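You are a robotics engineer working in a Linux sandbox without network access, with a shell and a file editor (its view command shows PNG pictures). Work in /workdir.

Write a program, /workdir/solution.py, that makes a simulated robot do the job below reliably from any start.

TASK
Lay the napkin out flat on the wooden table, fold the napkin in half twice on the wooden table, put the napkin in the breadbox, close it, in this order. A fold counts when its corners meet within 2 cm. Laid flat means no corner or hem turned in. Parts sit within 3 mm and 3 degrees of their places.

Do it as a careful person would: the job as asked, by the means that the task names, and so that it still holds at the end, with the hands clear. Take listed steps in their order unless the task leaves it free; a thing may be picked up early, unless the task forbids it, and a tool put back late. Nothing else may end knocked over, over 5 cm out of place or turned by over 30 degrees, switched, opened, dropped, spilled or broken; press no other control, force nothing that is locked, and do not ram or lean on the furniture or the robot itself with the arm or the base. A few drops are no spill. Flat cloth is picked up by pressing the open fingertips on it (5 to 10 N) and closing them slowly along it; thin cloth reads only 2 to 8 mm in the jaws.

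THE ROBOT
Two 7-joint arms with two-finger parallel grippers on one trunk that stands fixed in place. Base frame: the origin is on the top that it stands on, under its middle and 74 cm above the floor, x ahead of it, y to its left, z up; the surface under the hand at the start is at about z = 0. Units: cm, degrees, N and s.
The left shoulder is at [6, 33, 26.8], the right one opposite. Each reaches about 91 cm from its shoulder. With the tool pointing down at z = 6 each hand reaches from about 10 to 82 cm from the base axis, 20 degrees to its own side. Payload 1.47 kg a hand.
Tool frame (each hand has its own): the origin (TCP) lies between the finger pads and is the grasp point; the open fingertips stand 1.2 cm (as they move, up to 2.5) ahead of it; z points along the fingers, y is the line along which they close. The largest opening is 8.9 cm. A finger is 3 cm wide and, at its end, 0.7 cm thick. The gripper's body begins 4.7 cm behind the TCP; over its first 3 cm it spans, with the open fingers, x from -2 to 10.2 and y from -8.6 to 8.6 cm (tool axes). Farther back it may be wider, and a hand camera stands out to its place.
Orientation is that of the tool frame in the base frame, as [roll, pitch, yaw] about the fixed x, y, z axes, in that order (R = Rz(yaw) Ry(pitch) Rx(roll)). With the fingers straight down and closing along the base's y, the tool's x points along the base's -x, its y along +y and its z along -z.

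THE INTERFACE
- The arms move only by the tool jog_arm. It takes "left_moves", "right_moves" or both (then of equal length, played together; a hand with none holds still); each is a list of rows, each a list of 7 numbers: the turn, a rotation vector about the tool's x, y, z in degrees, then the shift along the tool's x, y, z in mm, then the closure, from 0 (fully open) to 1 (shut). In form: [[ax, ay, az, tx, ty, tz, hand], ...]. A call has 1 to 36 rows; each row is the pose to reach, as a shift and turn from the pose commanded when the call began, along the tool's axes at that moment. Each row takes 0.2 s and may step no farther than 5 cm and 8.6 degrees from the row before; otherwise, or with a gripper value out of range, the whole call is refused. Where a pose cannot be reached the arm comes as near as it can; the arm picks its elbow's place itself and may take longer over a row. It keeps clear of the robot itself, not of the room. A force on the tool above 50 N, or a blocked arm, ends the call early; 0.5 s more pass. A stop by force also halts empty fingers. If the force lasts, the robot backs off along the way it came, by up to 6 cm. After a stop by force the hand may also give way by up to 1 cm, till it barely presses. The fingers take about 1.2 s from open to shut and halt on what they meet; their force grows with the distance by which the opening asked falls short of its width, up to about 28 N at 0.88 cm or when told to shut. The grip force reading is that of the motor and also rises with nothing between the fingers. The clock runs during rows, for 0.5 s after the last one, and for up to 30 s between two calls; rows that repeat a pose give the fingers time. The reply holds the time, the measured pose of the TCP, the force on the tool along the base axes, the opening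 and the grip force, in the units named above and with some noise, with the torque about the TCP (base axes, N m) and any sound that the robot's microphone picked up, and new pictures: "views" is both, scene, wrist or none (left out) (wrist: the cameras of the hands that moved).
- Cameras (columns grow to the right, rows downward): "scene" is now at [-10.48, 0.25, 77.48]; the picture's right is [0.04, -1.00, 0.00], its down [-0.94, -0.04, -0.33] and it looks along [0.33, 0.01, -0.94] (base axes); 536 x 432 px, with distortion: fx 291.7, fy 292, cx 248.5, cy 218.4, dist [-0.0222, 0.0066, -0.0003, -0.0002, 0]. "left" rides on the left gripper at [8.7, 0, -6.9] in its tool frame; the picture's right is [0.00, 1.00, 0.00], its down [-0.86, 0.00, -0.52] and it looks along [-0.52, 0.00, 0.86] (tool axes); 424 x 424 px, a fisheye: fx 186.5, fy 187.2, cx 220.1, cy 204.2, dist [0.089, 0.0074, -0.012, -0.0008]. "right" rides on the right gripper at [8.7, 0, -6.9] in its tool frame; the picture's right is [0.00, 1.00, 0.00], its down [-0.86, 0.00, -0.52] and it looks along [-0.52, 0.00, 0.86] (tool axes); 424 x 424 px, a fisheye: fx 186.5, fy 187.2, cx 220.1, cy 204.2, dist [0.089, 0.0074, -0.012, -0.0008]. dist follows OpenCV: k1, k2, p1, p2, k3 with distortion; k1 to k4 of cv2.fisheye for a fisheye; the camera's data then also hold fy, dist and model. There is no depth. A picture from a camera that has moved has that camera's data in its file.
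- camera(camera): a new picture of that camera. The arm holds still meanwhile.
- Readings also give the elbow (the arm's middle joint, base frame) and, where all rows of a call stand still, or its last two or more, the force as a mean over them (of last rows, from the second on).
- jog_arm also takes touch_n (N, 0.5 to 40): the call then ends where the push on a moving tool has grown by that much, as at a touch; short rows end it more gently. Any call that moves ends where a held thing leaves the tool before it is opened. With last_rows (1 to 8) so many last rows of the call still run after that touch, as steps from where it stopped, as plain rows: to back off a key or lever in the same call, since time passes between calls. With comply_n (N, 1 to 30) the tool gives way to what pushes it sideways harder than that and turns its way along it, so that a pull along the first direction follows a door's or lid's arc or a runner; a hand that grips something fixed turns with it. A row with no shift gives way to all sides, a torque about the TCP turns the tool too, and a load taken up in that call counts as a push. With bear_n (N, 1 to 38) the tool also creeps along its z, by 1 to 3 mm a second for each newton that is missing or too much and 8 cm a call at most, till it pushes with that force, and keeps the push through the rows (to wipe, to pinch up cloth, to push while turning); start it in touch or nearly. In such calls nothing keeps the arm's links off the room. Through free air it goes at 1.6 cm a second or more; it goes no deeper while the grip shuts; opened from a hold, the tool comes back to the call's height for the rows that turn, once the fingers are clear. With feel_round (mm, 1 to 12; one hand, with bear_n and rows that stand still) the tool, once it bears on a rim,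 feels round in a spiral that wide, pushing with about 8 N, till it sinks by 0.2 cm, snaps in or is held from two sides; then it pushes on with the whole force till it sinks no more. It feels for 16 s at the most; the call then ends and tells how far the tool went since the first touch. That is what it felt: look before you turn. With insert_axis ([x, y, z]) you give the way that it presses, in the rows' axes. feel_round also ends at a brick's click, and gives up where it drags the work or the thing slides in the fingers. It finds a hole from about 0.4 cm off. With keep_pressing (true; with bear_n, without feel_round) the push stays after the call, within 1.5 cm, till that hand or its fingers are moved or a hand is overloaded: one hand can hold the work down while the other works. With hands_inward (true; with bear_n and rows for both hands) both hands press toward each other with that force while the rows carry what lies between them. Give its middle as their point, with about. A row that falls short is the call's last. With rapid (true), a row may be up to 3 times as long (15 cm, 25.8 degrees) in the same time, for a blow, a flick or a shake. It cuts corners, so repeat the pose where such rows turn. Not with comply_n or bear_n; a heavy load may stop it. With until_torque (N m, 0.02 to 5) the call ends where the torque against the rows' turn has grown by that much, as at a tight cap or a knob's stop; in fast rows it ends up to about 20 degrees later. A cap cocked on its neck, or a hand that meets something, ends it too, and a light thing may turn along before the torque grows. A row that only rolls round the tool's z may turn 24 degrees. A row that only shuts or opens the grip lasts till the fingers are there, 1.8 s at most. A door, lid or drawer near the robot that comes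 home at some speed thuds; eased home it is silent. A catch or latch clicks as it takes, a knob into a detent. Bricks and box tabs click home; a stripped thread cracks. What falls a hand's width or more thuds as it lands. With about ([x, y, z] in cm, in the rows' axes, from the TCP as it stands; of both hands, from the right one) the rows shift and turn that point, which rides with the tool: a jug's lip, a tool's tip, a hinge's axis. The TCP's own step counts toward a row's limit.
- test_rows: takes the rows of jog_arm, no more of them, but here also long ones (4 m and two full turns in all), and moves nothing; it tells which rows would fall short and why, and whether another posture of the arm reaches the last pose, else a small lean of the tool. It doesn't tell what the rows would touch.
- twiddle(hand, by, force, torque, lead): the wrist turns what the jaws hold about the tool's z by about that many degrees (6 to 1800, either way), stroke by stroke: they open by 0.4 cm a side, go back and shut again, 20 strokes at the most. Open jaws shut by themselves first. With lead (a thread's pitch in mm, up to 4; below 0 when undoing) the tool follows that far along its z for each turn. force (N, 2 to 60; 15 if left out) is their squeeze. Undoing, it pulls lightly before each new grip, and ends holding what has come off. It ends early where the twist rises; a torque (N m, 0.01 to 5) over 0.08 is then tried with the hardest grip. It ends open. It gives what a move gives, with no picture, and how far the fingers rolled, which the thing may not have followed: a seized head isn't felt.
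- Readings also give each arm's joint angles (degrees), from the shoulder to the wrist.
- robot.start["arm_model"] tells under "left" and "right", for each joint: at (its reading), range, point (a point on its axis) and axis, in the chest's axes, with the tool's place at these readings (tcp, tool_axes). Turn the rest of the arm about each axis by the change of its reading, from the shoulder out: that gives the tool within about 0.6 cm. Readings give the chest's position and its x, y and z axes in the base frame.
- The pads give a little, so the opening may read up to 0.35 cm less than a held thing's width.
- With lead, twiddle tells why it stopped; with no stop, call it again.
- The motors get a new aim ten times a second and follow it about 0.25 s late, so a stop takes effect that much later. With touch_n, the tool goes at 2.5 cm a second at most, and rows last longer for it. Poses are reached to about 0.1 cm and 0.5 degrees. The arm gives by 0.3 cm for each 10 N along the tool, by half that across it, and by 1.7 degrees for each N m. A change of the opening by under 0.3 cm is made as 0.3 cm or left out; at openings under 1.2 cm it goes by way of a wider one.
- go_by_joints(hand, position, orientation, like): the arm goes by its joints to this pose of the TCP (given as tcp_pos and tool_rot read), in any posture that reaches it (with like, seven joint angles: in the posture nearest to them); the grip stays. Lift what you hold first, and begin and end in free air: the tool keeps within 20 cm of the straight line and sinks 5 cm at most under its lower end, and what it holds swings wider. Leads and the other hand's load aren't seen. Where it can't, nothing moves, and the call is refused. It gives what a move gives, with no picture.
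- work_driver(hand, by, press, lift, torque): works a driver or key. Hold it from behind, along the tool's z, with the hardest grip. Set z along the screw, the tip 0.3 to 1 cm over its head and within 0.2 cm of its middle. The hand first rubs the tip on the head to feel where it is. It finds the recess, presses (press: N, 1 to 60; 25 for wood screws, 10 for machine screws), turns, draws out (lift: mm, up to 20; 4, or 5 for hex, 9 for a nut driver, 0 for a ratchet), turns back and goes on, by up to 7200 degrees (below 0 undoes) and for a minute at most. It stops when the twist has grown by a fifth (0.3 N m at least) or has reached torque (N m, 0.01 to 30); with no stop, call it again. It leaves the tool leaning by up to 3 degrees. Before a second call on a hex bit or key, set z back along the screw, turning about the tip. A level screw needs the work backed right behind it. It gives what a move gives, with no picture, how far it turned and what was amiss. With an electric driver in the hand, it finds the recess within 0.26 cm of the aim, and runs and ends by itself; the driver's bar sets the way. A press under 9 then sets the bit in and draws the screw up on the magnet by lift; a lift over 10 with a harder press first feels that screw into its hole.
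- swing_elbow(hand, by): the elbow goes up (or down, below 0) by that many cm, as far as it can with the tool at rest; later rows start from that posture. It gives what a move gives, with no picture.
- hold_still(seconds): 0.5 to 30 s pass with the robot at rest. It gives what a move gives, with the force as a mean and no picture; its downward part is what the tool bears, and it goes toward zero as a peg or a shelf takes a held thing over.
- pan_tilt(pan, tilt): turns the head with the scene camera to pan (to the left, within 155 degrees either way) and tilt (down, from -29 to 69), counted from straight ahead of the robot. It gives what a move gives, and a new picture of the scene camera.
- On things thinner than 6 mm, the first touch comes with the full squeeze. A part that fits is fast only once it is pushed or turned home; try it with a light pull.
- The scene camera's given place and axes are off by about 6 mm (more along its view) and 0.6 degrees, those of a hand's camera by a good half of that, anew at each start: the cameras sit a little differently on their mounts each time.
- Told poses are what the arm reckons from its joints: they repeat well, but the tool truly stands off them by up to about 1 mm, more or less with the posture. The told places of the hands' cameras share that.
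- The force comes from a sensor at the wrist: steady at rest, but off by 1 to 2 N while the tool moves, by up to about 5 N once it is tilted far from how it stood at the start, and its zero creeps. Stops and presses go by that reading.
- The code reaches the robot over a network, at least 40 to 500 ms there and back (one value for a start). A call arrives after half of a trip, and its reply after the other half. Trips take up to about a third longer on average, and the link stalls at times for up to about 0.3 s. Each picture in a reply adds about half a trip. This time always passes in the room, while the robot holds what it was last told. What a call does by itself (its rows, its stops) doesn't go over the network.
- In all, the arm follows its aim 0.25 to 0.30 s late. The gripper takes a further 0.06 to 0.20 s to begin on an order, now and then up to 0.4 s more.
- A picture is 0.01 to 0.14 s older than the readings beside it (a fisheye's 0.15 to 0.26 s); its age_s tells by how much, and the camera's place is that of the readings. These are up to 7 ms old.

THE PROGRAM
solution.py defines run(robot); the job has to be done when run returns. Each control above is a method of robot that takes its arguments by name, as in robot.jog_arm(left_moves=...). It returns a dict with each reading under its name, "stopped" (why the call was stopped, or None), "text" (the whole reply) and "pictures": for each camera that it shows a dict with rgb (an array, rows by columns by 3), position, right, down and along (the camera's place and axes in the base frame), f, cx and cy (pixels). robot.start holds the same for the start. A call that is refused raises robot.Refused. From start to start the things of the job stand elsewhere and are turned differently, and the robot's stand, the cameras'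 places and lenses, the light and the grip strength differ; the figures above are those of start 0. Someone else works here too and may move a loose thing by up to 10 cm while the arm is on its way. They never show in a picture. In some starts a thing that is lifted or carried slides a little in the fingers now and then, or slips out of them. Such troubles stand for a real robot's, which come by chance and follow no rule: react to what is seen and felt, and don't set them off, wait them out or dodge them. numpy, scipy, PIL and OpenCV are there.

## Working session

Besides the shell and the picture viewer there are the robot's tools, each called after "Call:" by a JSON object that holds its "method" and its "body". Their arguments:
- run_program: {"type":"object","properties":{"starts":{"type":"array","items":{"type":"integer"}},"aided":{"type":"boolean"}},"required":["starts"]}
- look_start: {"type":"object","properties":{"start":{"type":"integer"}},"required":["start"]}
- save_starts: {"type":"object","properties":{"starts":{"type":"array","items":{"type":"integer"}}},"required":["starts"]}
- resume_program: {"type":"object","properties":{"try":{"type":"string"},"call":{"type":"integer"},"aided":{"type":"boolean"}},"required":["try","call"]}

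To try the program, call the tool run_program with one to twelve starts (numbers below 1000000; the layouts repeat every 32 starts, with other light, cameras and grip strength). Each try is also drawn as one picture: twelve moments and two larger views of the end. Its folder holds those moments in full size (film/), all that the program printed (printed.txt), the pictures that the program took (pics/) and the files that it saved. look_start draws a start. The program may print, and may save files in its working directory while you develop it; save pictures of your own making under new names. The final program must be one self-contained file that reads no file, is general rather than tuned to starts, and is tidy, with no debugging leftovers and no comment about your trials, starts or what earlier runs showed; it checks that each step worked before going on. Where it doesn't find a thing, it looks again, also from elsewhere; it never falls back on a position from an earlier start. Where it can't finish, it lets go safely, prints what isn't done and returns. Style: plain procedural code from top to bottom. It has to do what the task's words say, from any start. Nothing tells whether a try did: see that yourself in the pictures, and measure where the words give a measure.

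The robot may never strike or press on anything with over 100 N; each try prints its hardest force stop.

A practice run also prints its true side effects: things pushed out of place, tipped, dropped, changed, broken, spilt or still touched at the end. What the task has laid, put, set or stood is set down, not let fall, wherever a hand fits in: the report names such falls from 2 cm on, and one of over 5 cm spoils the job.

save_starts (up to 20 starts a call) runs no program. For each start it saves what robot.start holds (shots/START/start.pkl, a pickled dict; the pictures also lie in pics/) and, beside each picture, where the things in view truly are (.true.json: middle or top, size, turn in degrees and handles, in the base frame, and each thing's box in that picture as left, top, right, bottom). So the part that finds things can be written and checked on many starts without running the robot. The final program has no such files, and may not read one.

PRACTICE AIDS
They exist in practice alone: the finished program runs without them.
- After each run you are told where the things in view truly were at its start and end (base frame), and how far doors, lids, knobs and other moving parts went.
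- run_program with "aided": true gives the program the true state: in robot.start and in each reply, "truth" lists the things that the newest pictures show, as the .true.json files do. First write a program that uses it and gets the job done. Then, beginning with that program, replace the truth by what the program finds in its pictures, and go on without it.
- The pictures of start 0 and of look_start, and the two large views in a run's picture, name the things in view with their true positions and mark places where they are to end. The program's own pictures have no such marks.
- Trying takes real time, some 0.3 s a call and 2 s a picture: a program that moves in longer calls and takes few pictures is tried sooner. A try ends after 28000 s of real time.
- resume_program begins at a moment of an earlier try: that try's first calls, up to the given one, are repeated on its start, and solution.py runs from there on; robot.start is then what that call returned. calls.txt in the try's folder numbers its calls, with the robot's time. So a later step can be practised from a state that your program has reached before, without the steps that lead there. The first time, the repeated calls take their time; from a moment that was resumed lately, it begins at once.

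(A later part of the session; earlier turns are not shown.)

```bash
cd /workdir/runs; for s in 1 2 3 7 9 10 28; do echo "=== $s"; sed -n '/^FLAT/,$p' 051_start$s/log.txt | grep -E "==|rect|STRIP|PACKET|STOWED|MISSED|TROUBLE|CLOSED|seat|sunk|FLAT" | cut -c1-200; done
```

```text
=== 1
FLAT
  == true hover left w 5.17 off -0.46 long 34.0 k +0.2 | right w 5.2 off -0.22 long 33.7 k -0.6 |
  == misses [-0.12 -0.18]
  == true pinched left w 0.2 off -0.52 long 29.2 k -0.0 | right w 0.2 off -0.22 long 28.9 k -0.3 |
  == Ah call 273 w 0.2 0.2 k0 [60.6 34.9  1.3] rel0 [[0.3, 0.8, 1.5], [-1.7, -32.7, 0.7], [1.0, -33.7, 0.1]] top 18.3 max 34.5
  == Ad call 275 w 0.2 0.2 k0 [58.7 35.6  0.1] rel0 [[-1.8, 0.6, 0.0], [-0.3, -33.8, 0.0], [-0.2, -34.5, 0.0]] top 2.4 max 35.1
   rect {45: [58.3, 36.3], 135: [41.2, 35.5], -135: [41.8, 1.2], -45: [58.9, 1.3]} yaw 1 sides [17.1 34.3 17.1 35. ] short [0.5 1.2 0.4 0.6] area 590 dent 0.8
  == Ae call 281 w 8.84 8.87 k0 [58.3 35.7  0.1] rel0 [[-1.7, 0.6, 0.0], [0.1, -33.9, 0.0], [0.3, -34.6, 0.0]] top 1.5 max 35.3
STRIP True
  == true hover w 8.57 8.64 off [-0.36  0.4 ] along [15.7 14.  15.2 15.4] across [ 15.6  16.4 -15.6 -16.3]
  == misses {'left': np.float64(-0.25), 'right': np.float64(-0.66)}
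  == true pinched w 1.33 0.41 off [-0.5   0.19] along [15.3 13.8 15.3 15.6] across [ 11.9  12.6 -12.3 -12.8]
  == Bp call 299 w 1.33 0.41 k0 [58.8 30.7  0.1] rel0 [[-1.5, 0.8, 0.0], [-0.2, -24.1, 0.0], [0.0, -24.7, 0.1]] top 4.4 max 25.5
  == Bh call 301 w 1.33 0.36 k0 [51.9 26.9  3.8] rel0 [[-1.4, 0.7, -1.2], [-0.8, 0.7, -1.1], [0.2, -0.5, -1.2]] top 19.6 max 2.0
  == Bd call 303 w 1.33 0.41 k0 [52.2 20.5  0.5] rel0 [[-1.4, 0.9, -0.1], [-0.5, 0.7, 0.1], [0.1, 0.5, -0.4]] top 5.2 max 1.7
   rect {45: [52.2, 21.6], 135: [34.6, 21.2], -135: [34.8, 4.2], -45: [52.2, 4.0]} yaw 0 sides [17.6 17.  17.4 17.6] short [0.6 0.6 0.4 0.3] area 301 dent 0.6
  == Be call 310 w 8.84 8.87 k0 [52.2 20.5  0.5] rel0 [[-1.4, 0.9, -0.1], [-0.5, 0.8, 0.1], [0.1, 0.5, -0.4]] top 2.0 max 1.7
PACKET True
  == Cp call 318 w 0.41 0.0 k0 [54.2 18.8  0.1] rel0 [[-3.2, 2.6, 0.6], [-2.3, 2.4, 0.8], [-1.6, 2.2, 0.0]] top 1.8 max 4.2
   MISSED the fold 1.0
   rect {45: [53.7, 21.9], 135: [35.5, 21.7], -135: [35.3, 4.7], -45: [53.1, 4.3]} yaw -1 sides [18.2 17.  17.8 17.6] short [1.6 0.1 0.2 0.5] area 306 dent 1.2
  == Cp call 332 w 0.53 0.2 k0 [54.  19.5  0.1] rel0 [[-3.3, 2.7, 0.6], [-2.3, 2.4, 0.9], [-1.6, 2.2, 0.0]] top 2.3 max 4.3
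  == Cl call 334 w 0.2 0.2 k0 [53.  18.5  0.2] rel0 [[-3.3, 3.1, 0.4], [-1.8, 2.9, 1.0], [-1.1, 2.8, -0.1]] top 4.3 max 4.5
  == Cr call 336 w 0.2 0.2 k0 [52.7  8.   0.2] rel0 [[-3.3, 3.4, 0.4], [-1.8, 3.2, 1.1], [-0.9, 3.1, -0.1]] top 7.4 max 4.8
  == Cd call 338 w 0.2 0.2 k0 [52.9 -8.7  0.8] rel0 [[-3.3, 3.7, 0.5], [-1.6, 3.2, 1.5], [-0.6, 3.3, -0.1]] top 2.7 max 5.0
  == Ce call 344 w 8.87 8.84 k0 [52.9 -8.4  0.8] rel0 [[-3.4, 3.7, 0.5], [-1.7, 3.2, 1.4], [-0.7, 3.3, -0.1]] top 2.4 max 5.0
   rect {45: [53.1, -5.1], 135: [34.9, -4.2], -135: [34.1, -22.4], -45: [51.6, -23.9]} yaw -5 sides [18.3 18.2 17.5 18.8] short [ 0.9 -0.1  0.7  0.5] area 328 dent 0.9
STOWED True
   sunk -0.16
   sunk -0.31
   seat [-0.03 -0.   -0.13  0.71 -3.68  1.74]
CLOSED False
=== 2
FLAT
  == true hover left w 5.14 off -0.11 long 34.1 k +0.0 | right w 5.21 off -0.21 long 33.5 k -0.2 |
  == misses [-0.04 -0.23]
  == true pinched left w 0.21 off -0.06 long 29.2 k +0.4 | right w 0.21 off -0.47 long 29.2 k -0.0 |
  == Ah call 122 w 0.21 0.21 k0 [55.6  0.4  3. ] rel0 [[0.4, 1.4, -2.6], [2.4, 34.7, -1.3], [1.3, 33.5, -1.6]] top 18.5 max 34.8
  == Ad call 124 w 0.21 0.21 k0 [51.3  0.   0.3] rel0 [[3.6, 1.6, -0.2], [2.0, 35.5, 0.0], [2.0, 34.1, -0.2]] top 2.4 max 35.6
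   rect {45: [53.5, 35.3], 135: [36.4, 35.2], -135: [36.4, 0.8], -45: [53.4, 0.4]} yaw 0 sides [17.1 34.3 17.  34.9] short [ 0.8 -0.1  0.5  1. ] area 585 dent 1.0
  == Ae call 130 w 8.86 8.89 k0 [50.9 -0.1  0.2] rel0 [[3.0, 1.4, -0.1], [2.4, 35.3, 0.1], [2.4, 34.0, -0.1]] top 1.8 max 35.4
STRIP True
  == true hover w 8.64 8.64 off [-1.01  0.19] along [12.5 15.4 15.3 15.4] across [-16.7 -15.5  15.9  14.7]
  == misses {'left': np.float64(-0.25), 'right': np.float64(0.19)}
  == true pinched w 0.73 0.24 off [-0.95  0.22] along [12.3 15.3 15.3 15.4] across [-12.8 -11.6  12.1  10.9]
  == Bp call 148 w 0.73 0.24 k0 [50.4  4.9  0.2] rel0 [[3.0, 1.1, -0.1], [3.5, 24.8, 0.2], [3.6, 23.6, -0.1]] top 4.6 max 25.0
  == Bh call 150 w 0.35 0.24 k0 [45.8 26.4  2.5] rel0 [[3.2, 0.3, 1.9], [1.8, 1.3, -0.1], [1.6, 0.5, 0.2]] top 20.0 max 3.7
  == Bd call 152 w 0.53 0.24 k0 [46.1 21.5  0.1] rel0 [[3.2, -3.7, 0.0], [2.3, 0.7, 0.0], [1.8, 0.2, 0.0]] top 5.3 max 4.9
   rect {45: [48.8, 22.3], 135: [30.8, 22.1], -135: [31.4, 4.4], -45: [49.0, 4.2]} yaw 0 sides [18.  17.7 17.6 18.1] short [1.  0.  0.2 0.2] area 316 dent 0.6
  == Be call 159 w 8.89 8.89 k0 [46.3 21.3  0.1] rel0 [[3.2, -3.7, 0.0], [2.2, 0.8, 0.2], [1.8, 0.3, 0.0]] top 2.0 max 4.9
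PACKET True
  == Cp call 167 w 0.0 0.49 k0 [46.1 21.2  0.1] rel0 [[3.3, -3.7, 0.0], [1.9, 0.6, 0.3], [1.7, 0.2, 0.0]] top 1.7 max 5.0
   MISSED the fold 1.0
   rect {45: [49.6, 21.9], 135: [31.6, 22.7], -135: [31.0, 5.6], -45: [48.7, 4.1]} yaw -4 sides [18.  17.2 17.7 17.8] short [1.  0.1 0.5 0.2] area 308 dent 0.7
  == Cp call 181 w 0.0 0.53 k0 [47.  21.5  0.1] rel0 [[3.1, -3.8, 0.0], [1.9, 0.4, 0.3], [1.6, 0.1, 0.0]] top 1.8 max 4.9
   MISSED the fold 1.3
   rect {45: [50.3, 21.5], 135: [32.4, 23.0], -135: [31.0, 6.2], -45: [48.6, 4.1]} yaw -6 sides [17.9 16.9 17.8 17.5] short [ 1.1 -0.   0.4  0.1] area 304 dent 0.8
  == Cp call 195 w 0.38 0.53 k0 [47.7 21.3  0.1] rel0 [[2.9, -3.9, 0.0], [2.0, -0.3, 0.4], [1.5, -0.1, 0.0]] top 2.2 max 4.9
  == Cl call 197 w 0.21 0.28 k0 [47.6 21.2  0.1] rel0 [[3.0, -3.8, 0.0], [2.3, -0.9, 0.3], [1.6, -0.3, 0.0]] top 4.7 max 4.8
  == Cr call 199 w 0.21 0.28 k0 [44.5 11.2  0.1] rel0 [[3.4, -3.1, 0.0], [2.4, -0.7, 0.2], [1.6, -0.1, 0.0]] top 7.7 max 4.6
  == Cd call 201 w 0.21 0.28 k0 [43.8 -4.   0.7] rel0 [[3.4, -1.8, 0.0], [3.7, -2.2, 0.3], [1.3, 0.0, 0.0]] top 2.7 max 4.3
  == Ce call 207 w 8.89 8.89 k0 [43.9 -3.9  0.7] rel0 [[3.3, -1.7, 0.0], [3.6, -2.1, 0.3], [1.2, 0.0, 0.0]] top 2.6 max 4.2
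   rect {45: [47.2, -3.5], 135: [28.9, -5.7], -135: [30.9, -23.4], -45: [48.6, -22.2]} yaw 6 sides [18.4 17.8 17.7 18.7] short [1.8 0.2 0.2 0.3] area 325 dent 1.5
STOWED True
   sunk -0.29
   sunk -3.32
   seat [ 4.8  -3.3  -0.6   2.31 -3.15  0.3 ]
CLOSED False
=== 3
FLAT
  == true hover left w 5.21 off -0.11 long 34.4 k +0.4 | right w 5.17 off +0.08 long 34.0 k +0.6 |
  == misses [0.51 0.18]
  == true pinched left w 0.8 off +0.36 long 28.8 k +0.8 | right w 0.19 off +0.33 long 29.6 k +1.0 |
  == Ah call 133 w 0.23 0.19 k0 [56.5  6.5  1.2] rel0 [[0.7, 0.2, 0.3], [1.1, 34.2, 0.6], [0.8, 34.1, 1.2]] top 18.2 max 34.2
  == Ad call 135 w 0.27 0.19 k0 [53.5  6.3  0.2] rel0 [[-0.3, 0.3, 0.1], [-0.7, 34.8, 0.0], [-1.2, 34.5, -0.1]] top 2.2 max 34.8
   rect {45: [52.8, 41.0], 135: [36.5, 40.8], -135: [36.4, 6.4], -45: [53.1, 6.6]} yaw 0 sides [16.3 34.4 16.8 34.4] short [ 0.4  0.7 -0.3  0.5] area 570 dent 0.5
  == Ae call 141 w 8.85 8.85 k0 [53.4  6.7  0.2] rel0 [[-0.3, 0.3, 0.1], [-0.6, 34.6, 0.1], [-1.2, 34.3, -0.1]] top 1.5 max 34.6
STRIP True
  == true hover w 8.59 8.59 off [0.14 0.49] along [14.8 14.5 14.2 13.6] across [-15.9 -15.6  16.5  16.1]
  == misses {'left': np.float64(-0.17), 'right': np.float64(-0.31)}
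  == true pinched w 1.22 1.25 off [0.08 0.33] along [14.9 14.5 14.5 13.6] across [-12.5 -12.1  12.8  12.7]
  == Bp call 158 w 1.22 1.25 k0 [53.  11.2  0.1] rel0 [[-0.3, 0.4, 0.1], [0.0, 25.3, 0.1], [-0.9, 25.2, 0.0]] top 3.8 max 25.3
  == Bh call 160 w 1.18 1.25 k0 [49.9 29.1  2.3] rel0 [[0.6, -0.4, 1.7], [-1.4, 1.1, 0.0], [-1.1, 1.0, -0.1]] top 18.9 max 3.0
  == Bd call 162 w 1.18 1.25 k0 [50.2 26.8  0.1] rel0 [[-0.8, -2.8, 0.0], [-1.2, 0.7, 0.2], [-1.4, 0.6, 0.1]] top 4.4 max 3.5
   rect {45: [50.0, 27.4], 135: [33.3, 27.0], -135: [33.9, 9.5], -45: [50.5, 10.0]} yaw 1 sides [16.8 17.6 16.6 17.4] short [0.4 0.3 0.1 0.2] area 293 dent 0.4
  == Be call 169 w 8.89 8.85 k0 [50.2 26.8  0.1] rel0 [[-0.8, -2.8, 0.0], [-1.2, 0.6, 0.1], [-1.4, 0.6, 0.1]] top 2.3 max 3.5
PACKET True
  == Cp call 177 w 0.72 0.0 k0 [50.1 27.1  0.1] rel0 [[-0.7, -2.9, 0.0], [-0.9, 0.1, 0.2], [-1.4, 0.5, 0.1]] top 2.3 max 3.5
   MISSED the fold 1.0
   rect {45: [49.5, 28.1], 135: [32.8, 27.0], -135: [34.0, 9.4], -45: [50.8, 10.2]} yaw 4 sides [16.8 17.7 16.8 17.9] short [0.4 0.5 0.5 0.4] area 296 dent 0.6
  == Cp call 191 w 0.53 0.61 k0 [49.8 27.8  0.1] rel0 [[-0.6, -2.9, 0.0], [-0.2, -0.5, 0.2], [-1.4, 0.4, 0.1]] top 2.0 max 3.4
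  == Cl call 193 w 0.19 0.0 k0 [49.8 27.6  0.1] rel0 [[-0.7, -2.7, 0.0], [0.2, -1.0, 0.3], [-1.3, 0.4, 0.1]] top 3.9 max 3.2
   MISSED the fold 1.3
   rect {45: [48.2, 28.5], 135: [31.4, 25.8], -135: [34.1, 8.2], -45: [51.2, 10.4]} yaw 9 sides [17.  17.8 17.2 18.4] short [0.5 0.5 0.5 0.2] area 307 dent 0.5
  == Cp call 208 w 0.19 0.65 k0 [48.2 28.5  0.1] rel0 [[-0.2, -2.7, 0.0], [0.3, -1.1, 0.3], [-1.4, 0.2, 0.1]] top 2.5 max 3.1
  == Cl call 210 w 0.19 0.19 k0 [47.4 27.6  0.1] rel0 [[0.6, -2.5, 0.0], [0.2, -1.6, 0.9], [-1.4, 0.1, 0.6]] top 4.5 max 3.3
  == Cr call 212 w 0.19 0.19 k0 [45.7 17.   0.1] rel0 [[0.8, -2.5, 0.0], [-0.2, -1.9, 0.5], [-1.6, 0.2, 0.2]] top 7.5 max 3.6
  == Cd call 214 w 0.19 0.19 k0 [46.8  0.4  0.7] rel0 [[1.0, -1.8, 0.0], [-0.8, -1.6, 0.6], [-2.0, 0.5, 0.3]] top 2.7 max 3.8
  == Ce call 220 w 8.89 8.89 k0 [46.8  0.6  0.7] rel0 [[1.0, -1.8, 0.0], [-0.9, -1.4, 0.6], [-2.2, 0.6, 0.2]] top 2.7 max 4.0
   rect {45: [47.4, 0.8], 135: [28.8, 0.2], -135: [29.6, -17.6], -45: [47.4, -17.8]} yaw 0 sides [18.6 17.8 17.8 18.6] short [0.6 1.2 1.2 0.3] area 323 dent 1.3
STOWED True
   sunk -0.67
   seat [-0.01  0.02 -0.09  0.62  0.26 -0.25]
CLOSED True
=== 7
FLAT
  == true hover left w 5.2 off -0.11 long 34.5 k -0.1 | right w 5.15 off +0.19 long 33.4 k +0.1 |
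  == misses [ 0.17 -0.  ]
  == true pinched left w 0.21 off -0.04 long 29.6 k +0.2 | right w 0.21 off +0.14 long 29.4 k +0.4 |
  == Ah call 283 w 0.21 0.21 k0 [62.8 34.4  1.2] rel0 [[0.5, -33.2, 0.0], [-0.2, -33.3, -0.1], [-1.8, 0.3, 0.2]] top 18.3 max 33.6
  == Ad call 285 w 0.21 0.21 k0 [58.2 35.   0.4] rel0 [[-0.4, -33.8, 1.2], [-0.3, -34.4, 0.0], [-0.4, -0.1, -0.3]] top 2.3 max 34.4
   rect {45: [58.3, 35.1], 135: [41.2, 34.8], -135: [41.4, 1.0], -45: [58.4, 0.8]} yaw 0 sides [17.1 33.8 17.  34.3] short [ 0.5  0.1 -0.3  0.4] area 576 dent 1.0
  == Ae call 291 w 8.89 8.84 k0 [58.2 35.   0.4] rel0 [[-0.3, -33.8, 1.3], [-0.3, -34.4, 0.0], [-0.4, -0.1, -0.3]] top 1.7 max 34.4
STRIP True
  == true hover w 8.55 8.61 off [-0.04 -0.34] along [15.7 15.  15.  15.2] across [ 15.6 -15.6 -16.2  15.6]
  == misses {'left': np.float64(-0.33), 'right': np.float64(-0.19)}
  == true pinched w 1.25 0.23 off [-0.17 -0.67] along [15.1 14.6 14.4 14.7] across [ 12.  -12.4 -13.4  12. ]
  == Bp call 309 w 1.25 0.23 k0 [58.5 30.1  0.4] rel0 [[-0.9, -24.4, 1.2], [-1.1, -25.4, 0.0], [-0.4, 0.0, -0.3]] top 4.4 max 25.4
  == Bh call 311 w 1.25 0.23 k0 [52.4 28.   3.1] rel0 [[-1.0, -2.5, -0.6], [-1.9, -1.8, -2.2], [-0.5, -0.8, -0.3]] top 19.6 max 3.4
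  == Bd call 313 w 1.25 0.23 k0 [52.8 21.1  1. ] rel0 [[-0.7, 0.1, -0.9], [-1.9, 1.5, -0.9], [-0.3, 0.1, -0.5]] top 5.0 max 2.6
   rect {45: [52.5, 22.5], 135: [34.8, 21.7], -135: [35.7, 4.3], -45: [52.9, 4.8]} yaw 2 sides [17.7 17.4 17.3 17.7] short [ 0.8  0.2 -0.2  0.1] area 306 dent 0.9
  == Be call 320 w 8.84 8.89 k0 [52.8 21.1  1. ] rel0 [[-0.7, 0.1, -0.9], [-1.9, 1.5, -0.9], [-0.3, 0.1, -0.5]] top 1.9 max 2.6
PACKET True
  == Cp call 328 w 0.81 0.29 k0 [52.5 21.2  0.9] rel0 [[-0.7, 0.1, -0.8], [-1.9, 1.5, -0.8], [-0.3, 0.1, -0.5]] top 1.5 max 2.5
  == Cl call 330 w 0.16 0.29 k0 [51.8 20.1  0.9] rel0 [[-0.8, 0.1, -0.8], [-2.0, 1.5, -0.8], [-0.4, 0.1, -0.5]] top 4.5 max 2.6
  == Cr call 332 w 0.16 0.29 k0 [51.4  9.5  0.9] rel0 [[-0.8, 0.1, -0.8], [-2.0, 1.5, -0.8], [-0.4, 0.0, -0.5]] top 7.5 max 2.6
   sunk -0.2
   sunk -0.13
CLOSED False
=== 9
FLAT
  == true hover left w 5.15 off -0.01 long 33.8 k -0.4 | right w 5.15 off +0.24 long 34.2 k -0.5 |
  == misses [-0.48 -0.38]
  == true pinched left w 0.2 off -0.75 long 29.2 k -0.7 | right w 0.26 off -0.24 long 29.6 k -0.5 |
  == Ah call 221 w 0.2 0.26 k0 [62.2 30.3  1.7] rel0 [[0.4, -34.2, 0.8], [0.7, -33.0, -0.2], [0.7, -0.1, -0.5]] top 18.5 max 34.2
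  == Ad call 223 w 0.2 0.26 k0 [58.  30.7  0.1] rel0 [[-0.9, -34.6, 0.0], [0.1, -33.9, 0.0], [0.6, -0.3, 0.0]] top 2.3 max 34.6
   rect {45: [58.4, 30.7], 135: [41.3, 31.2], -135: [40.9, -3.2], -45: [57.9, -3.7]} yaw -1 sides [17.1 34.4 17.1 34.4] short [ 0.4 -0.2  0.6  1. ] area 586 dent 0.6
  == Ae call 229 w 8.88 8.84 k0 [58.  30.7  0.1] rel0 [[-1.1, -34.5, 0.0], [-0.2, -33.9, 0.0], [0.6, -0.2, 0.0]] top 1.3 max 34.5
STRIP True
  == true hover w 8.61 8.61 off [-0.14  0.07] along [15.4 14.6 15.5 15.9] across [ 15.8 -16.  -15.4  15.6]
  == misses {'left': np.float64(-0.18), 'right': np.float64(-0.0)}
  == true pinched w 0.4 0.43 off [-0.33 -0.07] along [15.8 14.4 15.4 16.3] across [ 11.6 -12.2 -11.3  11.2]
  == Bp call 246 w 0.4 0.43 k0 [59.1 25.1  0.1] rel0 [[-1.9, -23.8, 0.0], [-0.9, -22.9, 0.1], [0.4, -0.4, 0.0]] top 4.4 max 23.9
  == Bh call 248 w 0.4 0.4 k0 [52.3 24.   3.2] rel0 [[-1.2, -0.8, -0.6], [-0.5, -2.2, 0.4], [0.3, -0.2, 0.6]] top 19.7 max 2.3
  == Bd call 250 w 0.4 0.4 k0 [52.9 15.7  0.1] rel0 [[-1.2, 0.4, 0.0], [-0.6, -0.7, 0.0], [0.3, -0.4, 0.0]] top 5.2 max 1.7
   rect {45: [52.9, 15.9], 135: [35.8, 17.0], -135: [34.7, -0.3], -45: [51.8, -1.4]} yaw -3 sides [17.2 17.4 17.1 17.4] short [ 0.4 -0.  -0.1  0.2] area 299 dent 0.3
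  == Be call 257 w 8.88 8.88 k0 [52.9 15.7  0.1] rel0 [[-1.2, 0.4, 0.0], [-0.6, -0.7, 0.0], [0.2, -0.3, 0.0]] top 1.5 max 1.6
PACKET True
  == Cp call 265 w 0.0 0.33 k0 [52.7 15.8  0.1] rel0 [[-1.1, 0.3, 0.0], [-0.4, -0.8, 0.0], [0.2, -0.4, 0.0]] top 1.5 max 1.5
   MISSED the fold 1.0
   rect {45: [52.5, 16.7], 135: [35.5, 17.2], -135: [34.9, -0.1], -45: [52.1, -0.7]} yaw -2 sides [17.1 17.4 17.2 17.4] short [0.4 0.  0.1 0.3] area 298 dent 0.3
  == Cp call 279 w 0.56 0.33 k0 [52.5 16.6  0.1] rel0 [[-1.1, 0.3, 0.0], [-0.4, -0.8, 0.0], [0.2, -0.3, 0.0]] top 1.5 max 1.4
  == Cl call 281 w 0.0 0.26 k0 [51.4 15.8  0.1] rel0 [[-1.0, 0.3, 0.0], [-0.3, -0.8, 0.0], [0.2, -0.4, 0.0]] top 4.4 max 1.4
   MISSED the fold 1.3
   rect {45: [51.9, 14.6], 135: [34.8, 15.1], -135: [34.4, -2.3], -45: [51.6, -3.0]} yaw -2 sides [17.1 17.5 17.2 17.6] short [0.3 0.2 0.1 0.4] area 300 dent 0.4
  == Cp call 296 w 0.0 0.33 k0 [51.8 14.8  0.1] rel0 [[-0.9, 0.2, 0.0], [-0.2, -0.8, 0.0], [0.9, -1.8, 0.0]] top 1.7 max 2.7
   MISSED the fold 1.7
   rect {45: [53.3, 14.0], 135: [36.0, 15.4], -135: [34.6, -2.0], -45: [51.6, -3.6]} yaw -5 sides [17.3 17.5 17.1 17.7] short [0.6 0.3 0.4 0.4] area 301 dent 0.4
  == Cp call 310 w 0.07 0.4 k0 [52.8 14.1  0.1] rel0 [[-0.8, 0.3, 0.0], [-0.2, -0.8, 0.0], [0.8, -1.8, 0.1]] top 1.8 max 2.6
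  == Cl call 312 w 0.03 0.4 k0 [51.9 13.2  0.1] rel0 [[-0.8, 0.3, 0.0], [-0.2, -0.8, 0.0], [0.8, -1.7, 0.1]] top 4.6 max 2.6
   MISSED the fold 1.3
   rect {45: [52.3, 12.2], 135: [35.1, 13.5], -135: [33.7, -4.0], -45: [50.8, -5.4]} yaw -5 sides [17.3 17.6 17.1 17.6] short [0.5 0.3 0.4 0.3] area 302 dent 0.5
   sunk -0.69
   TROUBLE: the lid can't be made out
   TROUBLE: the lid can't be made out
CLOSED False
=== 10
FLAT
  == true hover left w 5.15 off +0.16 long 33.8 k +0.0 | right w 5.18 off -1.03 long 32.9 k -1.8 |
  == misses [-0.11  0.03]
  == true pinched left w 0.19 off -0.33 long 29.3 k -0.2 | right w 0.19 off -0.85 long 28.4 k -2.2 |
  == Ah call 109 w 0.19 0.19 k0 [62.6  0.1  1. ] rel0 [[-1.4, 34.1, 0.1], [-3.1, 34.3, 0.8], [0.0, 1.7, 1.0]] top 18.3 max 34.4
  == Ad call 111 w 0.19 0.19 k0 [58.7  0.3  1. ] rel0 [[0.1, 34.3, -0.9], [-1.2, 34.8, -0.9], [-1.1, 1.9, 0.0]] top 2.4 max 34.8
   rect {45: [58.8, 35.0], 135: [41.7, 34.8], -135: [41.8, 0.6], -45: [58.8, 0.6]} yaw 0 sides [17.1 34.2 17.  34.4] short [ 0.4  0.1 -0.1  0.1] area 588 dent 0.4
  == Ae call 117 w 8.9 8.9 k0 [58.7  0.3  1. ] rel0 [[0.1, 34.3, -0.9], [-1.3, 34.8, -0.9], [-1.1, 1.9, 0.0]] top 1.5 max 34.8
STRIP True
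  == true hover w 8.58 8.64 off [-0.4   0.99] along [15.2 15.3 14.  14.2] across [-16.4  15.5  16.3 -14.4]
  == misses {'left': np.float64(-0.27), 'right': np.float64(-0.14)}
  == true pinched w 0.32 1.25 off [-0.66  0.67] along [15.5 15.6 14.1 13.9] across [-12.6  11.3  12.4 -11. ]
  == Bp call 137 w 0.32 1.25 k0 [58.9  5.3  0.1] rel0 [[0.4, 23.9, 0.0], [-1.1, 25.0, 0.0], [-1.6, 1.6, 0.1]] top 4.6 max 25.0
  == Bh call 139 w 0.32 1.25 k0 [52.7 25.4  2.6] rel0 [[-0.4, 1.8, 1.5], [-1.9, 2.0, -0.1], [-1.7, 0.8, 0.9]] top 19.8 max 2.8
  == Bd call 141 w 0.32 1.25 k0 [53.3 21.2  0.5] rel0 [[-0.7, -0.6, 0.2], [-2.2, 0.6, -0.2], [-0.7, 0.6, -0.3]] top 5.2 max 2.3
   rect {45: [53.3, 22.0], 135: [35.3, 22.9], -135: [34.9, 5.5], -45: [52.2, 4.6]} yaw -3 sides [18.  17.5 17.3 17.5] short [0.4 0.7 0.2 0.1] area 307 dent 0.7
  == Be call 148 w 8.9 8.9 k0 [53.2 21.3  0.5] rel0 [[-0.6, -0.7, 0.2], [-2.1, 0.5, -0.2], [-0.6, 0.5, -0.3]] top 1.9 max 2.2
PACKET True
  == Cp call 156 w 0.64 0.51 k0 [53.2 21.3  0.5] rel0 [[-0.5, -0.9, 0.2], [-2.1, 0.4, -0.2], [-0.6, 0.5, -0.2]] top 1.7 max 2.1
  == Cl call 158 w 0.16 0.26 k0 [53.2 20.5  0.5] rel0 [[-0.8, -1.6, 0.0], [-2.6, 0.2, -0.1], [-0.6, 0.4, -0.2]] top 4.1 max 2.6
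  == Cr call 160 w 0.16 0.26 k0 [53.2 11.1  0.3] rel0 [[-0.9, -1.8, 0.2], [-2.7, 0.0, 0.1], [-0.7, 0.2, -0.1]] top 7.1 max 2.7
  == Cd call 162 w 0.16 0.26 k0 [53.1 -5.2  0.8] rel0 [[-0.9, -2.8, 0.1], [-3.0, -0.2, 0.2], [-0.5, -0.1, 0.0]] top 2.2 max 3.3
  == Ce call 168 w 8.9 8.83 k0 [53.1 -4.9  0.8] rel0 [[-0.9, -2.7, 0.1], [-3.0, -0.2, 0.2], [-0.5, -0.1, 0.0]] top 2.2 max 3.3
   rect {45: [53.3, -4.6], 135: [34.4, -3.6], -135: [34.6, -22.8], -45: [52.3, -23.5]} yaw -3 sides [18.9 19.2 17.7 18.9] short [0.1 1.2 1.2 0.4] area 340 dent 1.5
STOWED True
   sunk -0.27
   sunk -0.63
   seat [ 0.1  -0.01 -0.06  0.41 -2.08 -0.09]
CLOSED False
=== 28
```

```bash
cd /workdir; cat dev/raw.py; cat dev/flatv.py; ls runs/051_start2/ | head -80 | tr '\n' ' '
```

```text
exec(open('/workdir/dev/tools.py').read())
import sys
# raw.py out cols crop(x0,y0,x1,y1) scale files...
out,cols,crop,scale=sys.argv[1],int(sys.argv[2]),[int(a) for a in sys.argv[3].split(',')],float(sys.argv[4])
ims=[]
for f in sys.argv[5:]:
    d=pickle.load(open(f,'rb')); im=d['pic']['rgb'][crop[1]:crop[3],crop[0]:crop[2]]
    im=cv2.resize(im,None,fx=scale,fy=scale,interpolation=cv2.INTER_CUBIC)
    t=(d['truth'] or {}).get('napkin')
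    if t:
        u,v,ok=project(d['pic'],t['own_corners'])
        for a,b in zip(u,v): cv2.circle(im,(int((a-crop[0])*scale),int((b-crop[1])*scale)),4,(0,0,255),1)
    cv2.putText(im,f.split('/')[-2].split('_')[-1]+' '+f.split('/')[-1][:-4],(3,14),0,0.5,(0,255,255),1); ims.append(im)
save(out,grid(ims,cols))
exec(open('/workdir/dev/tools.py').read())
import sys
ims=[]
for f in sys.argv[2:]:
    d=pickle.load(open(f,'rb')); S.update(d.get('S',{})); v=top_view(d['pic'],0.1); m=cloth_mask(v); o=outline(m); c=(o.max(0)+o.min(0))/2
    k=d['truth']['napkin']['own_corners']
    a=to_px(c+20).astype(int); sc=3.6
    im=cv2.resize(np.clip(v['rgb'],0,255).astype(np.uint8)[a[1]:a[1]+200,a[0]:a[0]+200],None,fx=sc,fy=sc,interpolation=cv2.INTER_CUBIC)
    px=lambda p:tuple(((to_px(p)-a+0.5)*sc-0.5).round().astype(int).tolist())
    for p in o[::2]: cv2.circle(im,px(p),0,(0,0,0),-1)
    for i in range(4): cv2.line(im,px(k[i][:2]),px(k[i-1][:2]),(0,0,255),1)
    ims.append(im)
save(sys.argv[1],grid(ims,2))
calls.txt film film.png k004_mount.pkl k005_mount.pkl k007_zone.pkl k009_zone.pkl k012_u-3.pkl k028_lid.pkl k037_u-2.pkl k056_u-1.pkl k074_u00.pkl k093_u01.pkl k095_c136.pkl k097_c46.pkl k104_c46.pkl k106_c-44.pkl k108_c-134.pkl k112_ridge.pkl k113_ridge.pkl k119_ridge.pkl k120_ridge.pkl k122_Ah.pkl k124_Ad.pkl k130_Aend.pkl k141_ridge.pkl k142_ridge.pkl k147_ridge.pkl k148_ridge.pkl k150_Bh.pkl k152_Bd.pkl k159_Bend.pkl k167_Cp.pkl k173_Cagain.pkl k181_Cp.pkl k187_Cagain.pkl k195_Cp.pkl k197_Cl.pkl k199_Cr.pkl k201_Cd.pkl k207_Cend.pkl k209_box.pkl k211_lid.pkl k216_held.pkl k218_held.pkl k220_held.pkl k222_held.pkl k231_box.pkl k233_lid.pkl k238_held.pkl k244_lid.pkl k246_lid.pkl log.txt pics printed.txt solution.py 
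```

View /workdir/runs/051_start17/film.png

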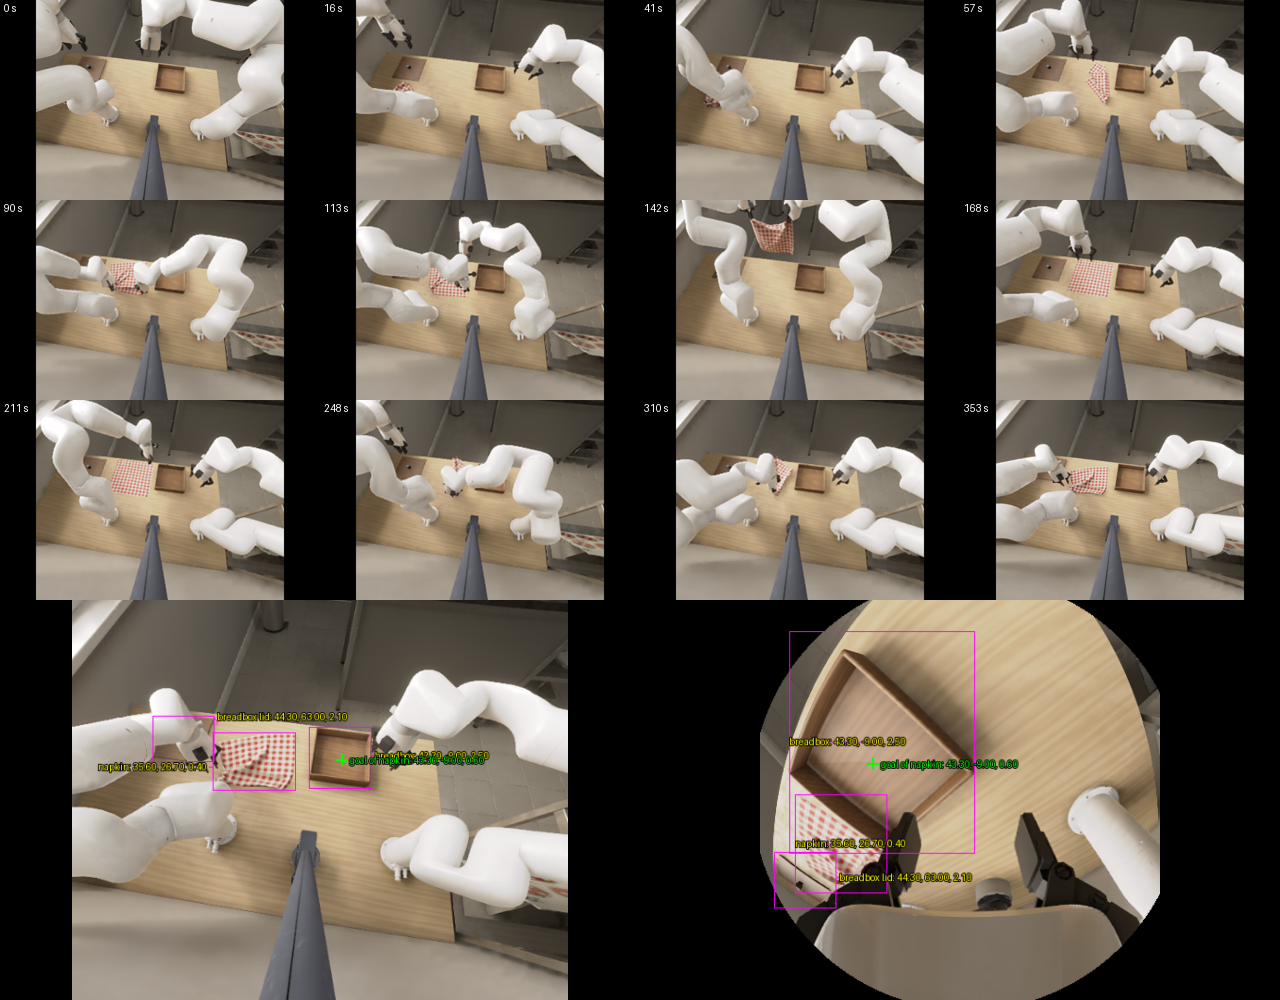

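```bash
cd /workdir/runs; for s in 2 4 5 6 7 11 17 28; do echo "=== $s"; grep -E "STOPPED.*blocked" 051_start$s/log.txt | sed -E 's/stopped in row//; s/the arm was blocked//; s/; the commanded pose is now the measured one//; s/array//g' | cut -c1-330 | head -4; done
```

```text
=== 2
   STOPPED:  4 (left hand):  (forearm on something outside) ('left', ([  21.,   47.,   10., -126.,    2.,    3.]), [-14.81, 31.59, 48.02], [-12.8, -52.2, -38.7, 172.5, -32.3, 60.9, -145.8]) ('right', ([ 22.,  19.,  10., -40.,  -1.,  -1.]), [9.8, -18.11, 52.28], [76.9, 21.0, -3.8, 111.6, 1.1, 46.2, 113.0])
   STOPPED:  1 (left hand):  (forearm on something outside) ('left', ([  21.,   47.,   13., -126.,    2.,    3.]), [-14.9, 29.3, 47.69], [-17.2, -54.1, -30.2, 169.9, -24.9, 66.0, -149.5]) ('right', ([ 22.,  19.,  13., -40.,  -1.,  -2.]), [9.58, -19.4, 53.0], [76.8, 18.1, -3.6, 110.2, 0.8, 49.9, 113.3])
=== 4
   STOPPED:  4 (left hand):  (forearm on something outside) ('left', ([  21.,   47.,    9., -126.,    2.,    4.]), [-15.1, 34.19, 47.79], [-7.0, -52.0, -45.6, 171.9, -37.9, 60.6, -142.1]) ('right', ([ 22.,  18.,   9., -40.,  -1.,  -1.]), [10.48, -18.39, 52.41], [72.8, 20.6, 0.2, 114.2, -1.0, 44.2, 114.0])
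   STOPPED:  2 (left hand):  (forearm on something outside) ('left', ([  21.,   47.,   12., -126.,    2.,    3.]), [-16.32, 33.8, 46.5], [-6.8, -56.0, -41.3, 169.3, -34.4, 67.3, -142.3]) ('right', ([ 22.,  18.,  12., -40.,  -1.,  -1.]), [10.1, -19.81, 53.12], [72.5, 17.6, 0.5, 113.1, -1.0, 48.0, 113.9])
=== 5
   STOPPED:  3 (left hand):  (forearm on something outside) ('left', ([  21.,   47.,    5., -125.,    1.,    4.]), [-16.01, 40.19, 45.6], [5.9, -54.0, -68.4, 173.0, -59.6, 58.2, -129.2]) ('right', ([ 22.,  17.,   6., -40.,  -1.,  -1.]), [6.67, -16.11, 51.29], [94.8, 25.2, -23.4, 116.4, 14.3, 39.9, 102.2])
   STOPPED:  2 (left hand):  (forearm on something outside) ('left', ([  21.,   47.,    6., -125.,    2.,    3.]), [-14.69, 38.6, 47.48], [2.5, -50.0, -62.7, 173.0, -54.2, 55.4, -132.4]) ('right', ([ 22.,  17.,   6., -40.,  -1.,  -1.]), [6.71, -16.31, 51.4], [94.6, 24.7, -23.1, 116.7, 13.7, 40.3, 102.6])
   STOPPED:  4 (left hand):  (forearm on something outside) ('left', ([  21.,   47.,    7., -127.,    2.,    4.]), [-16.19, 38.61, 45.88], [2.7, -54.8, -59.7, 172.3, -50.9, 61.4, -134.0]) ('right', ([ 22.,  18.,   7., -40.,  -0.,  -1.]), [1.2, -14.01, 49.2], [115.2, 33.6, -46.3, 111.5, 32.6, 47.6, 91.6])
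   STOPPED:  2 (left hand):  (forearm on something outside) ('left', ([  21.,   47.,    8., -127.,    3.,    4.]), [-15.32, 37.0, 47.2], [-0.7, -52.3, -53.9, 171.8, -45.5, 60.7, -137.1]) ('right', ([ 22.,  18.,   8., -40.,  -0.,  -1.]), [1.39, -14.53, 49.59], [115.4, 32.3, -46.4, 111.7, 31.1, 48.1, 92.6])
=== 6
   STOPPED:  4 (left hand):  (forearm on something outside) ('left', ([  21.,   47.,    8., -125.,    3.,    4.]), [-14.91, 35.0, 47.89], [-5.6, -50.9, -49.9, 173.0, -42.1, 59.1, -139.2]) ('right', ([ 22.,  18.,   8., -40.,  -1.,  -1.]), [2.7, -15.39, 50.59], [111.7, 28.8, -41.6, 114.1, 26.4, 45.0, 95.0])
   STOPPED:  2 (left hand):  (forearm on something outside) ('left', ([  21.,   47.,   10., -125.,    3.,    4.]), [-14.82, 32.99, 48.1], [-9.8, -51.4, -42.3, 172.0, -35.3, 61.2, -142.8]) ('right', ([ 22.,  18.,  10., -40.,  -1.,  -1.]), [3.1, -16.41, 51.28], [112.1, 26.3, -42.3, 113.4, 23.6, 47.2, 96.8])
   STOPPED:  4 (left hand):  (forearm on something outside) ('left', ([  21.,   47.,    7., -126.,    2.,    4.]), [-16.01, 36.99, 46.5], [-1.1, -53.7, -56.2, 172.7, -48.4, 60.2, -135.7]) ('right', ([ 22.,  20.,   7., -41.,  -1.,  -1.]), [11.5, -16.1, 50.69], [71.1, 26.5, 2.8, 109.0, -2.4, 43.2, 115.9])
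   STOPPED:  2 (left hand):  (forearm on something outside) ('left', ([  21.,   48.,    8., -126.,    3.,    3.]), [-16.1, 36.8, 46.4], [-1.2, -54.4, -54.1, 171.9, -46.9, 62.4, -136.1]) ('right', ([ 22.,  20.,   8., -41.,  -1.,  -1.]), [11.48, -16.4, 50.89], [70.8, 25.9, 3.1, 108.7, -2.4, 44.3, 115.8])
=== 7
   STOPPED:  4 (left hand):  (forearm on something outside) ('left', ([  27.,   40.,    8., -141.,    1.,    1.]), [-11.4, 46.1, 47.1], [25.4, -52.2, -55.7, 171.3, -49.0, 57.6, -124.9]) ('right', ([ 26.,  11.,   8., -40.,  -1.,  -1.]), [9.9, -21.29, 53.89], [76.4, 14.4, -11.3, 126.4, 3.9, 38.3, 102.7])
=== 11
   STOPPED:  9 (left hand):  (forearm on something outside) ('left', ([ 28.,  44.,  12., -11.,   0.,   1.]), [-10.18, 35.8, 51.6], [0.3, -41.9, -31.6, 167.5, -25.4, 53.3, -19.6])
   STOPPED:  9 (left hand):  (forearm on something outside) ('left', ([ 28.,  44.,  11., -11.,  -0.,   1.]), [-10.1, 35.69, 51.71], [-0.3, -41.4, -31.9, 167.9, -25.2, 52.2, -19.8])
   STOPPED:  9 (left hand):  (forearm on something outside) ('left', ([ 26.,  44.,  12., -12.,   0.,   1.]), [-11.81, 34.99, 50.59], [-2.2, -45.3, -31.3, 169.6, -26.0, 55.0, -21.0])
   STOPPED:  9 (left hand):  (forearm on something outside) ('left', ([ 27.,  44.,  12., -11.,   0.,   0.]), [-11.91, 34.81, 50.58], [-2.7, -45.6, -30.0, 169.7, -25.7, 54.8, -20.4])
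=== 17
   STOPPED:  10 (right hand):  (forearm on something outside) ('right', ([ 32., -23.,  19., -42.,   0.,   3.]), [-2.31, -44.61, 52.91], [46.8, -37.9, -21.0, 153.9, -16.7, 65.1, 79.7])
   STOPPED:  12 (right hand):  (forearm on something outside) ('right', ([ 34., -20.,  20., -40.,  -0.,   0.]), [1.4, -46.5, 52.88], [59.8, -36.8, -31.9, 149.8, -20.7, 64.1, 82.4])
   STOPPED:  2 (right hand):  (forearm on something outside) ('right', ([ 33., -22.,  20., -41.,  -0.,   1.]), [-0.79, -45.68, 52.92], [52.5, -37.7, -26.4, 151.7, -18.4, 64.5, 80.4])
   STOPPED:  2 (right hand):  (forearm on something outside) ('right', ([ 33., -22.,  20., -42.,   0.,   1.]), [-1.6, -46.1, 52.38], [51.2, -39.4, -26.2, 152.7, -18.6, 65.3, 80.9])
=== 28
   STOPPED:  4 (left hand):  (upper arm on something outside) ('left', ([  26.,   40.,    7., -141.,    1.,    1.]), [-13.51, 55.4, 28.99], [39.1, -88.4, -74.6, 170.7, -73.1, 90.7, -110.6]) ('right', ([ 26.,  10.,   8., -40.,  -1.,  -2.]), [11.28, -22.5, 54.19], [61.9, 13.1, 2.7, 128.5, -1.1, 36.4, 105.8])
```

```bash
cd /workdir/runs; grep -n -B14 -A6 "STOPPED.*blocked" 051_start2/log.txt | cut -c1-220 | head -50; sed -n 84,94p 051_start2/calls.txt | cut -c1-200
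```

```text
75-[gathered] call=80 t=175.0 real=551
76-     left [ 26.2  19.2   2.6 -51.2  -0.3   0.4] force=[0.1, -0.9, 3.8] moment=[0.0, 0.06, 0.01] grip_width=0.21 elbow=[2.9, 33.31, 56.39]
77-     right [48.1 19.1  2.6 48.5 -0.5 -0.1] force=[0.8, -1.3, 8.2] moment=[-0.06, -0.12, 0.0] grip_width=0.28 elbow=[23.5, -12.9, 40.11]
78-   SHORT right 0.6027536226418583 [ 42.5  21.8  35.  -40.2  -7.8 -11.7] [ 42.4  21.9  34.4 -40.4  -7.4 -11.3] ["left joints allow a turn about the tool's z of: [90.0, -330.0]", "right joints allow a turn about the too
79-   stretch 22.0 to 25.9 of 26.1 True
80-[taut] call=82 t=182.4 real=586
81-     left [  42.5   45.6   34.9 -139.8    0.1   -0. ] force=[0.0, -1.9, 0.0] moment=[-0.06, -0.02, 0.01] grip_width=0.21 elbow=[0.4, 41.21, 54.89]
82-     right [ 42.5  19.7  35.  -40.3  -5.5  -8.3] force=[-0.2, 2.4, 0.2] moment=[0.0, -0.01, 0.02] grip_width=0.24 elbow=[15.6, -17.59, 50.41]
83-[down] call=84 t=189.9 real=620
84-     left [  23.2   45.7    3.4 -125.8    3.5    2.4] force=[-0.2, -1.2, -0.3] moment=[-0.04, -0.03, -0.02] grip_width=0.21 elbow=[-6.11, 37.78, 53.57]
85-     right [ 23.   20.5   3.4 -40.3  -0.1  -0.1] force=[-0.2, 2.1, 2.4] moment=[0.01, -0.03, 0.04] grip_width=0.24 elbow=[11.41, -13.58, 48.7]
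86-[unpinched] call=87 t=195.8 real=643
87-     left [  21.2   47.1    2.6 -126.     1.2    4.1] force=[0.1, -0.2, -0.1] moment=[0.04, 0.02, 0.01] grip_width=4.87 elbow=[-7.4, 36.7, 53.11]
88-     right [ 21.6  18.7   2.4 -40.3  -0.9  -0.9] force=[0.5, 0.6, 2.8] moment=[-0.08, 0.0, 0.02] grip_width=4.97 elbow=[10.7, -14.39, 49.59]
89:   STOPPED: stopped in row 4 (left hand): the arm was blocked (forearm on something outside); the commanded pose is now the measured one ('left', array([  21.,   47.,   10., -126.,    2.,    3.]), [-14.81, 31.59, 48.0
90:   STOPPED: stopped in row 1 (left hand): the arm was blocked (forearm on something outside); the commanded pose is now the measured one ('left', array([  21.,   47.,   13., -126.,    2.,    3.]), [-14.9, 29.3, 47.69]
91-[u01] call=93 t=208.9 real=662
92-     napkin [[19.6, 14.4, 0.2], [53.1, 15.0, 0.1], [52.7, 49.1, 0.2], [18.4, 48.2, 0.1]] 0.99 1.1 apart [33.5 33.8 34.1 34.3 48.  48. ]
93-   rect {45: [52.6, 49.4], 135: [18.3, 48.8], -135: [19.7, 15.0], -45: [52.9, 15.3]} yaw 1 sides [34.2 33.8 33.2 34.1] short [ 0.9  0.4 -0.4  0.2] area 1148 dent 0.5
94-     corner 136 short 0.40 blunt 1.10
95-     corner 46 short 0.77 blunt 1.86
96-   curled 45 0.81
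84 189.9 s jog_arm
85 191.5 s jog_arm
86 193.1 s jog_arm
87 195.8 s jog_arm
88 198.5 s jog_arm
89 200.6 s jog_arm
90 203.7 s jog_arm
91 207.9 s go_by_joints
92 208.9 s jog_arm
93 209.0 s camera
94 213.4 s jog_arm
```

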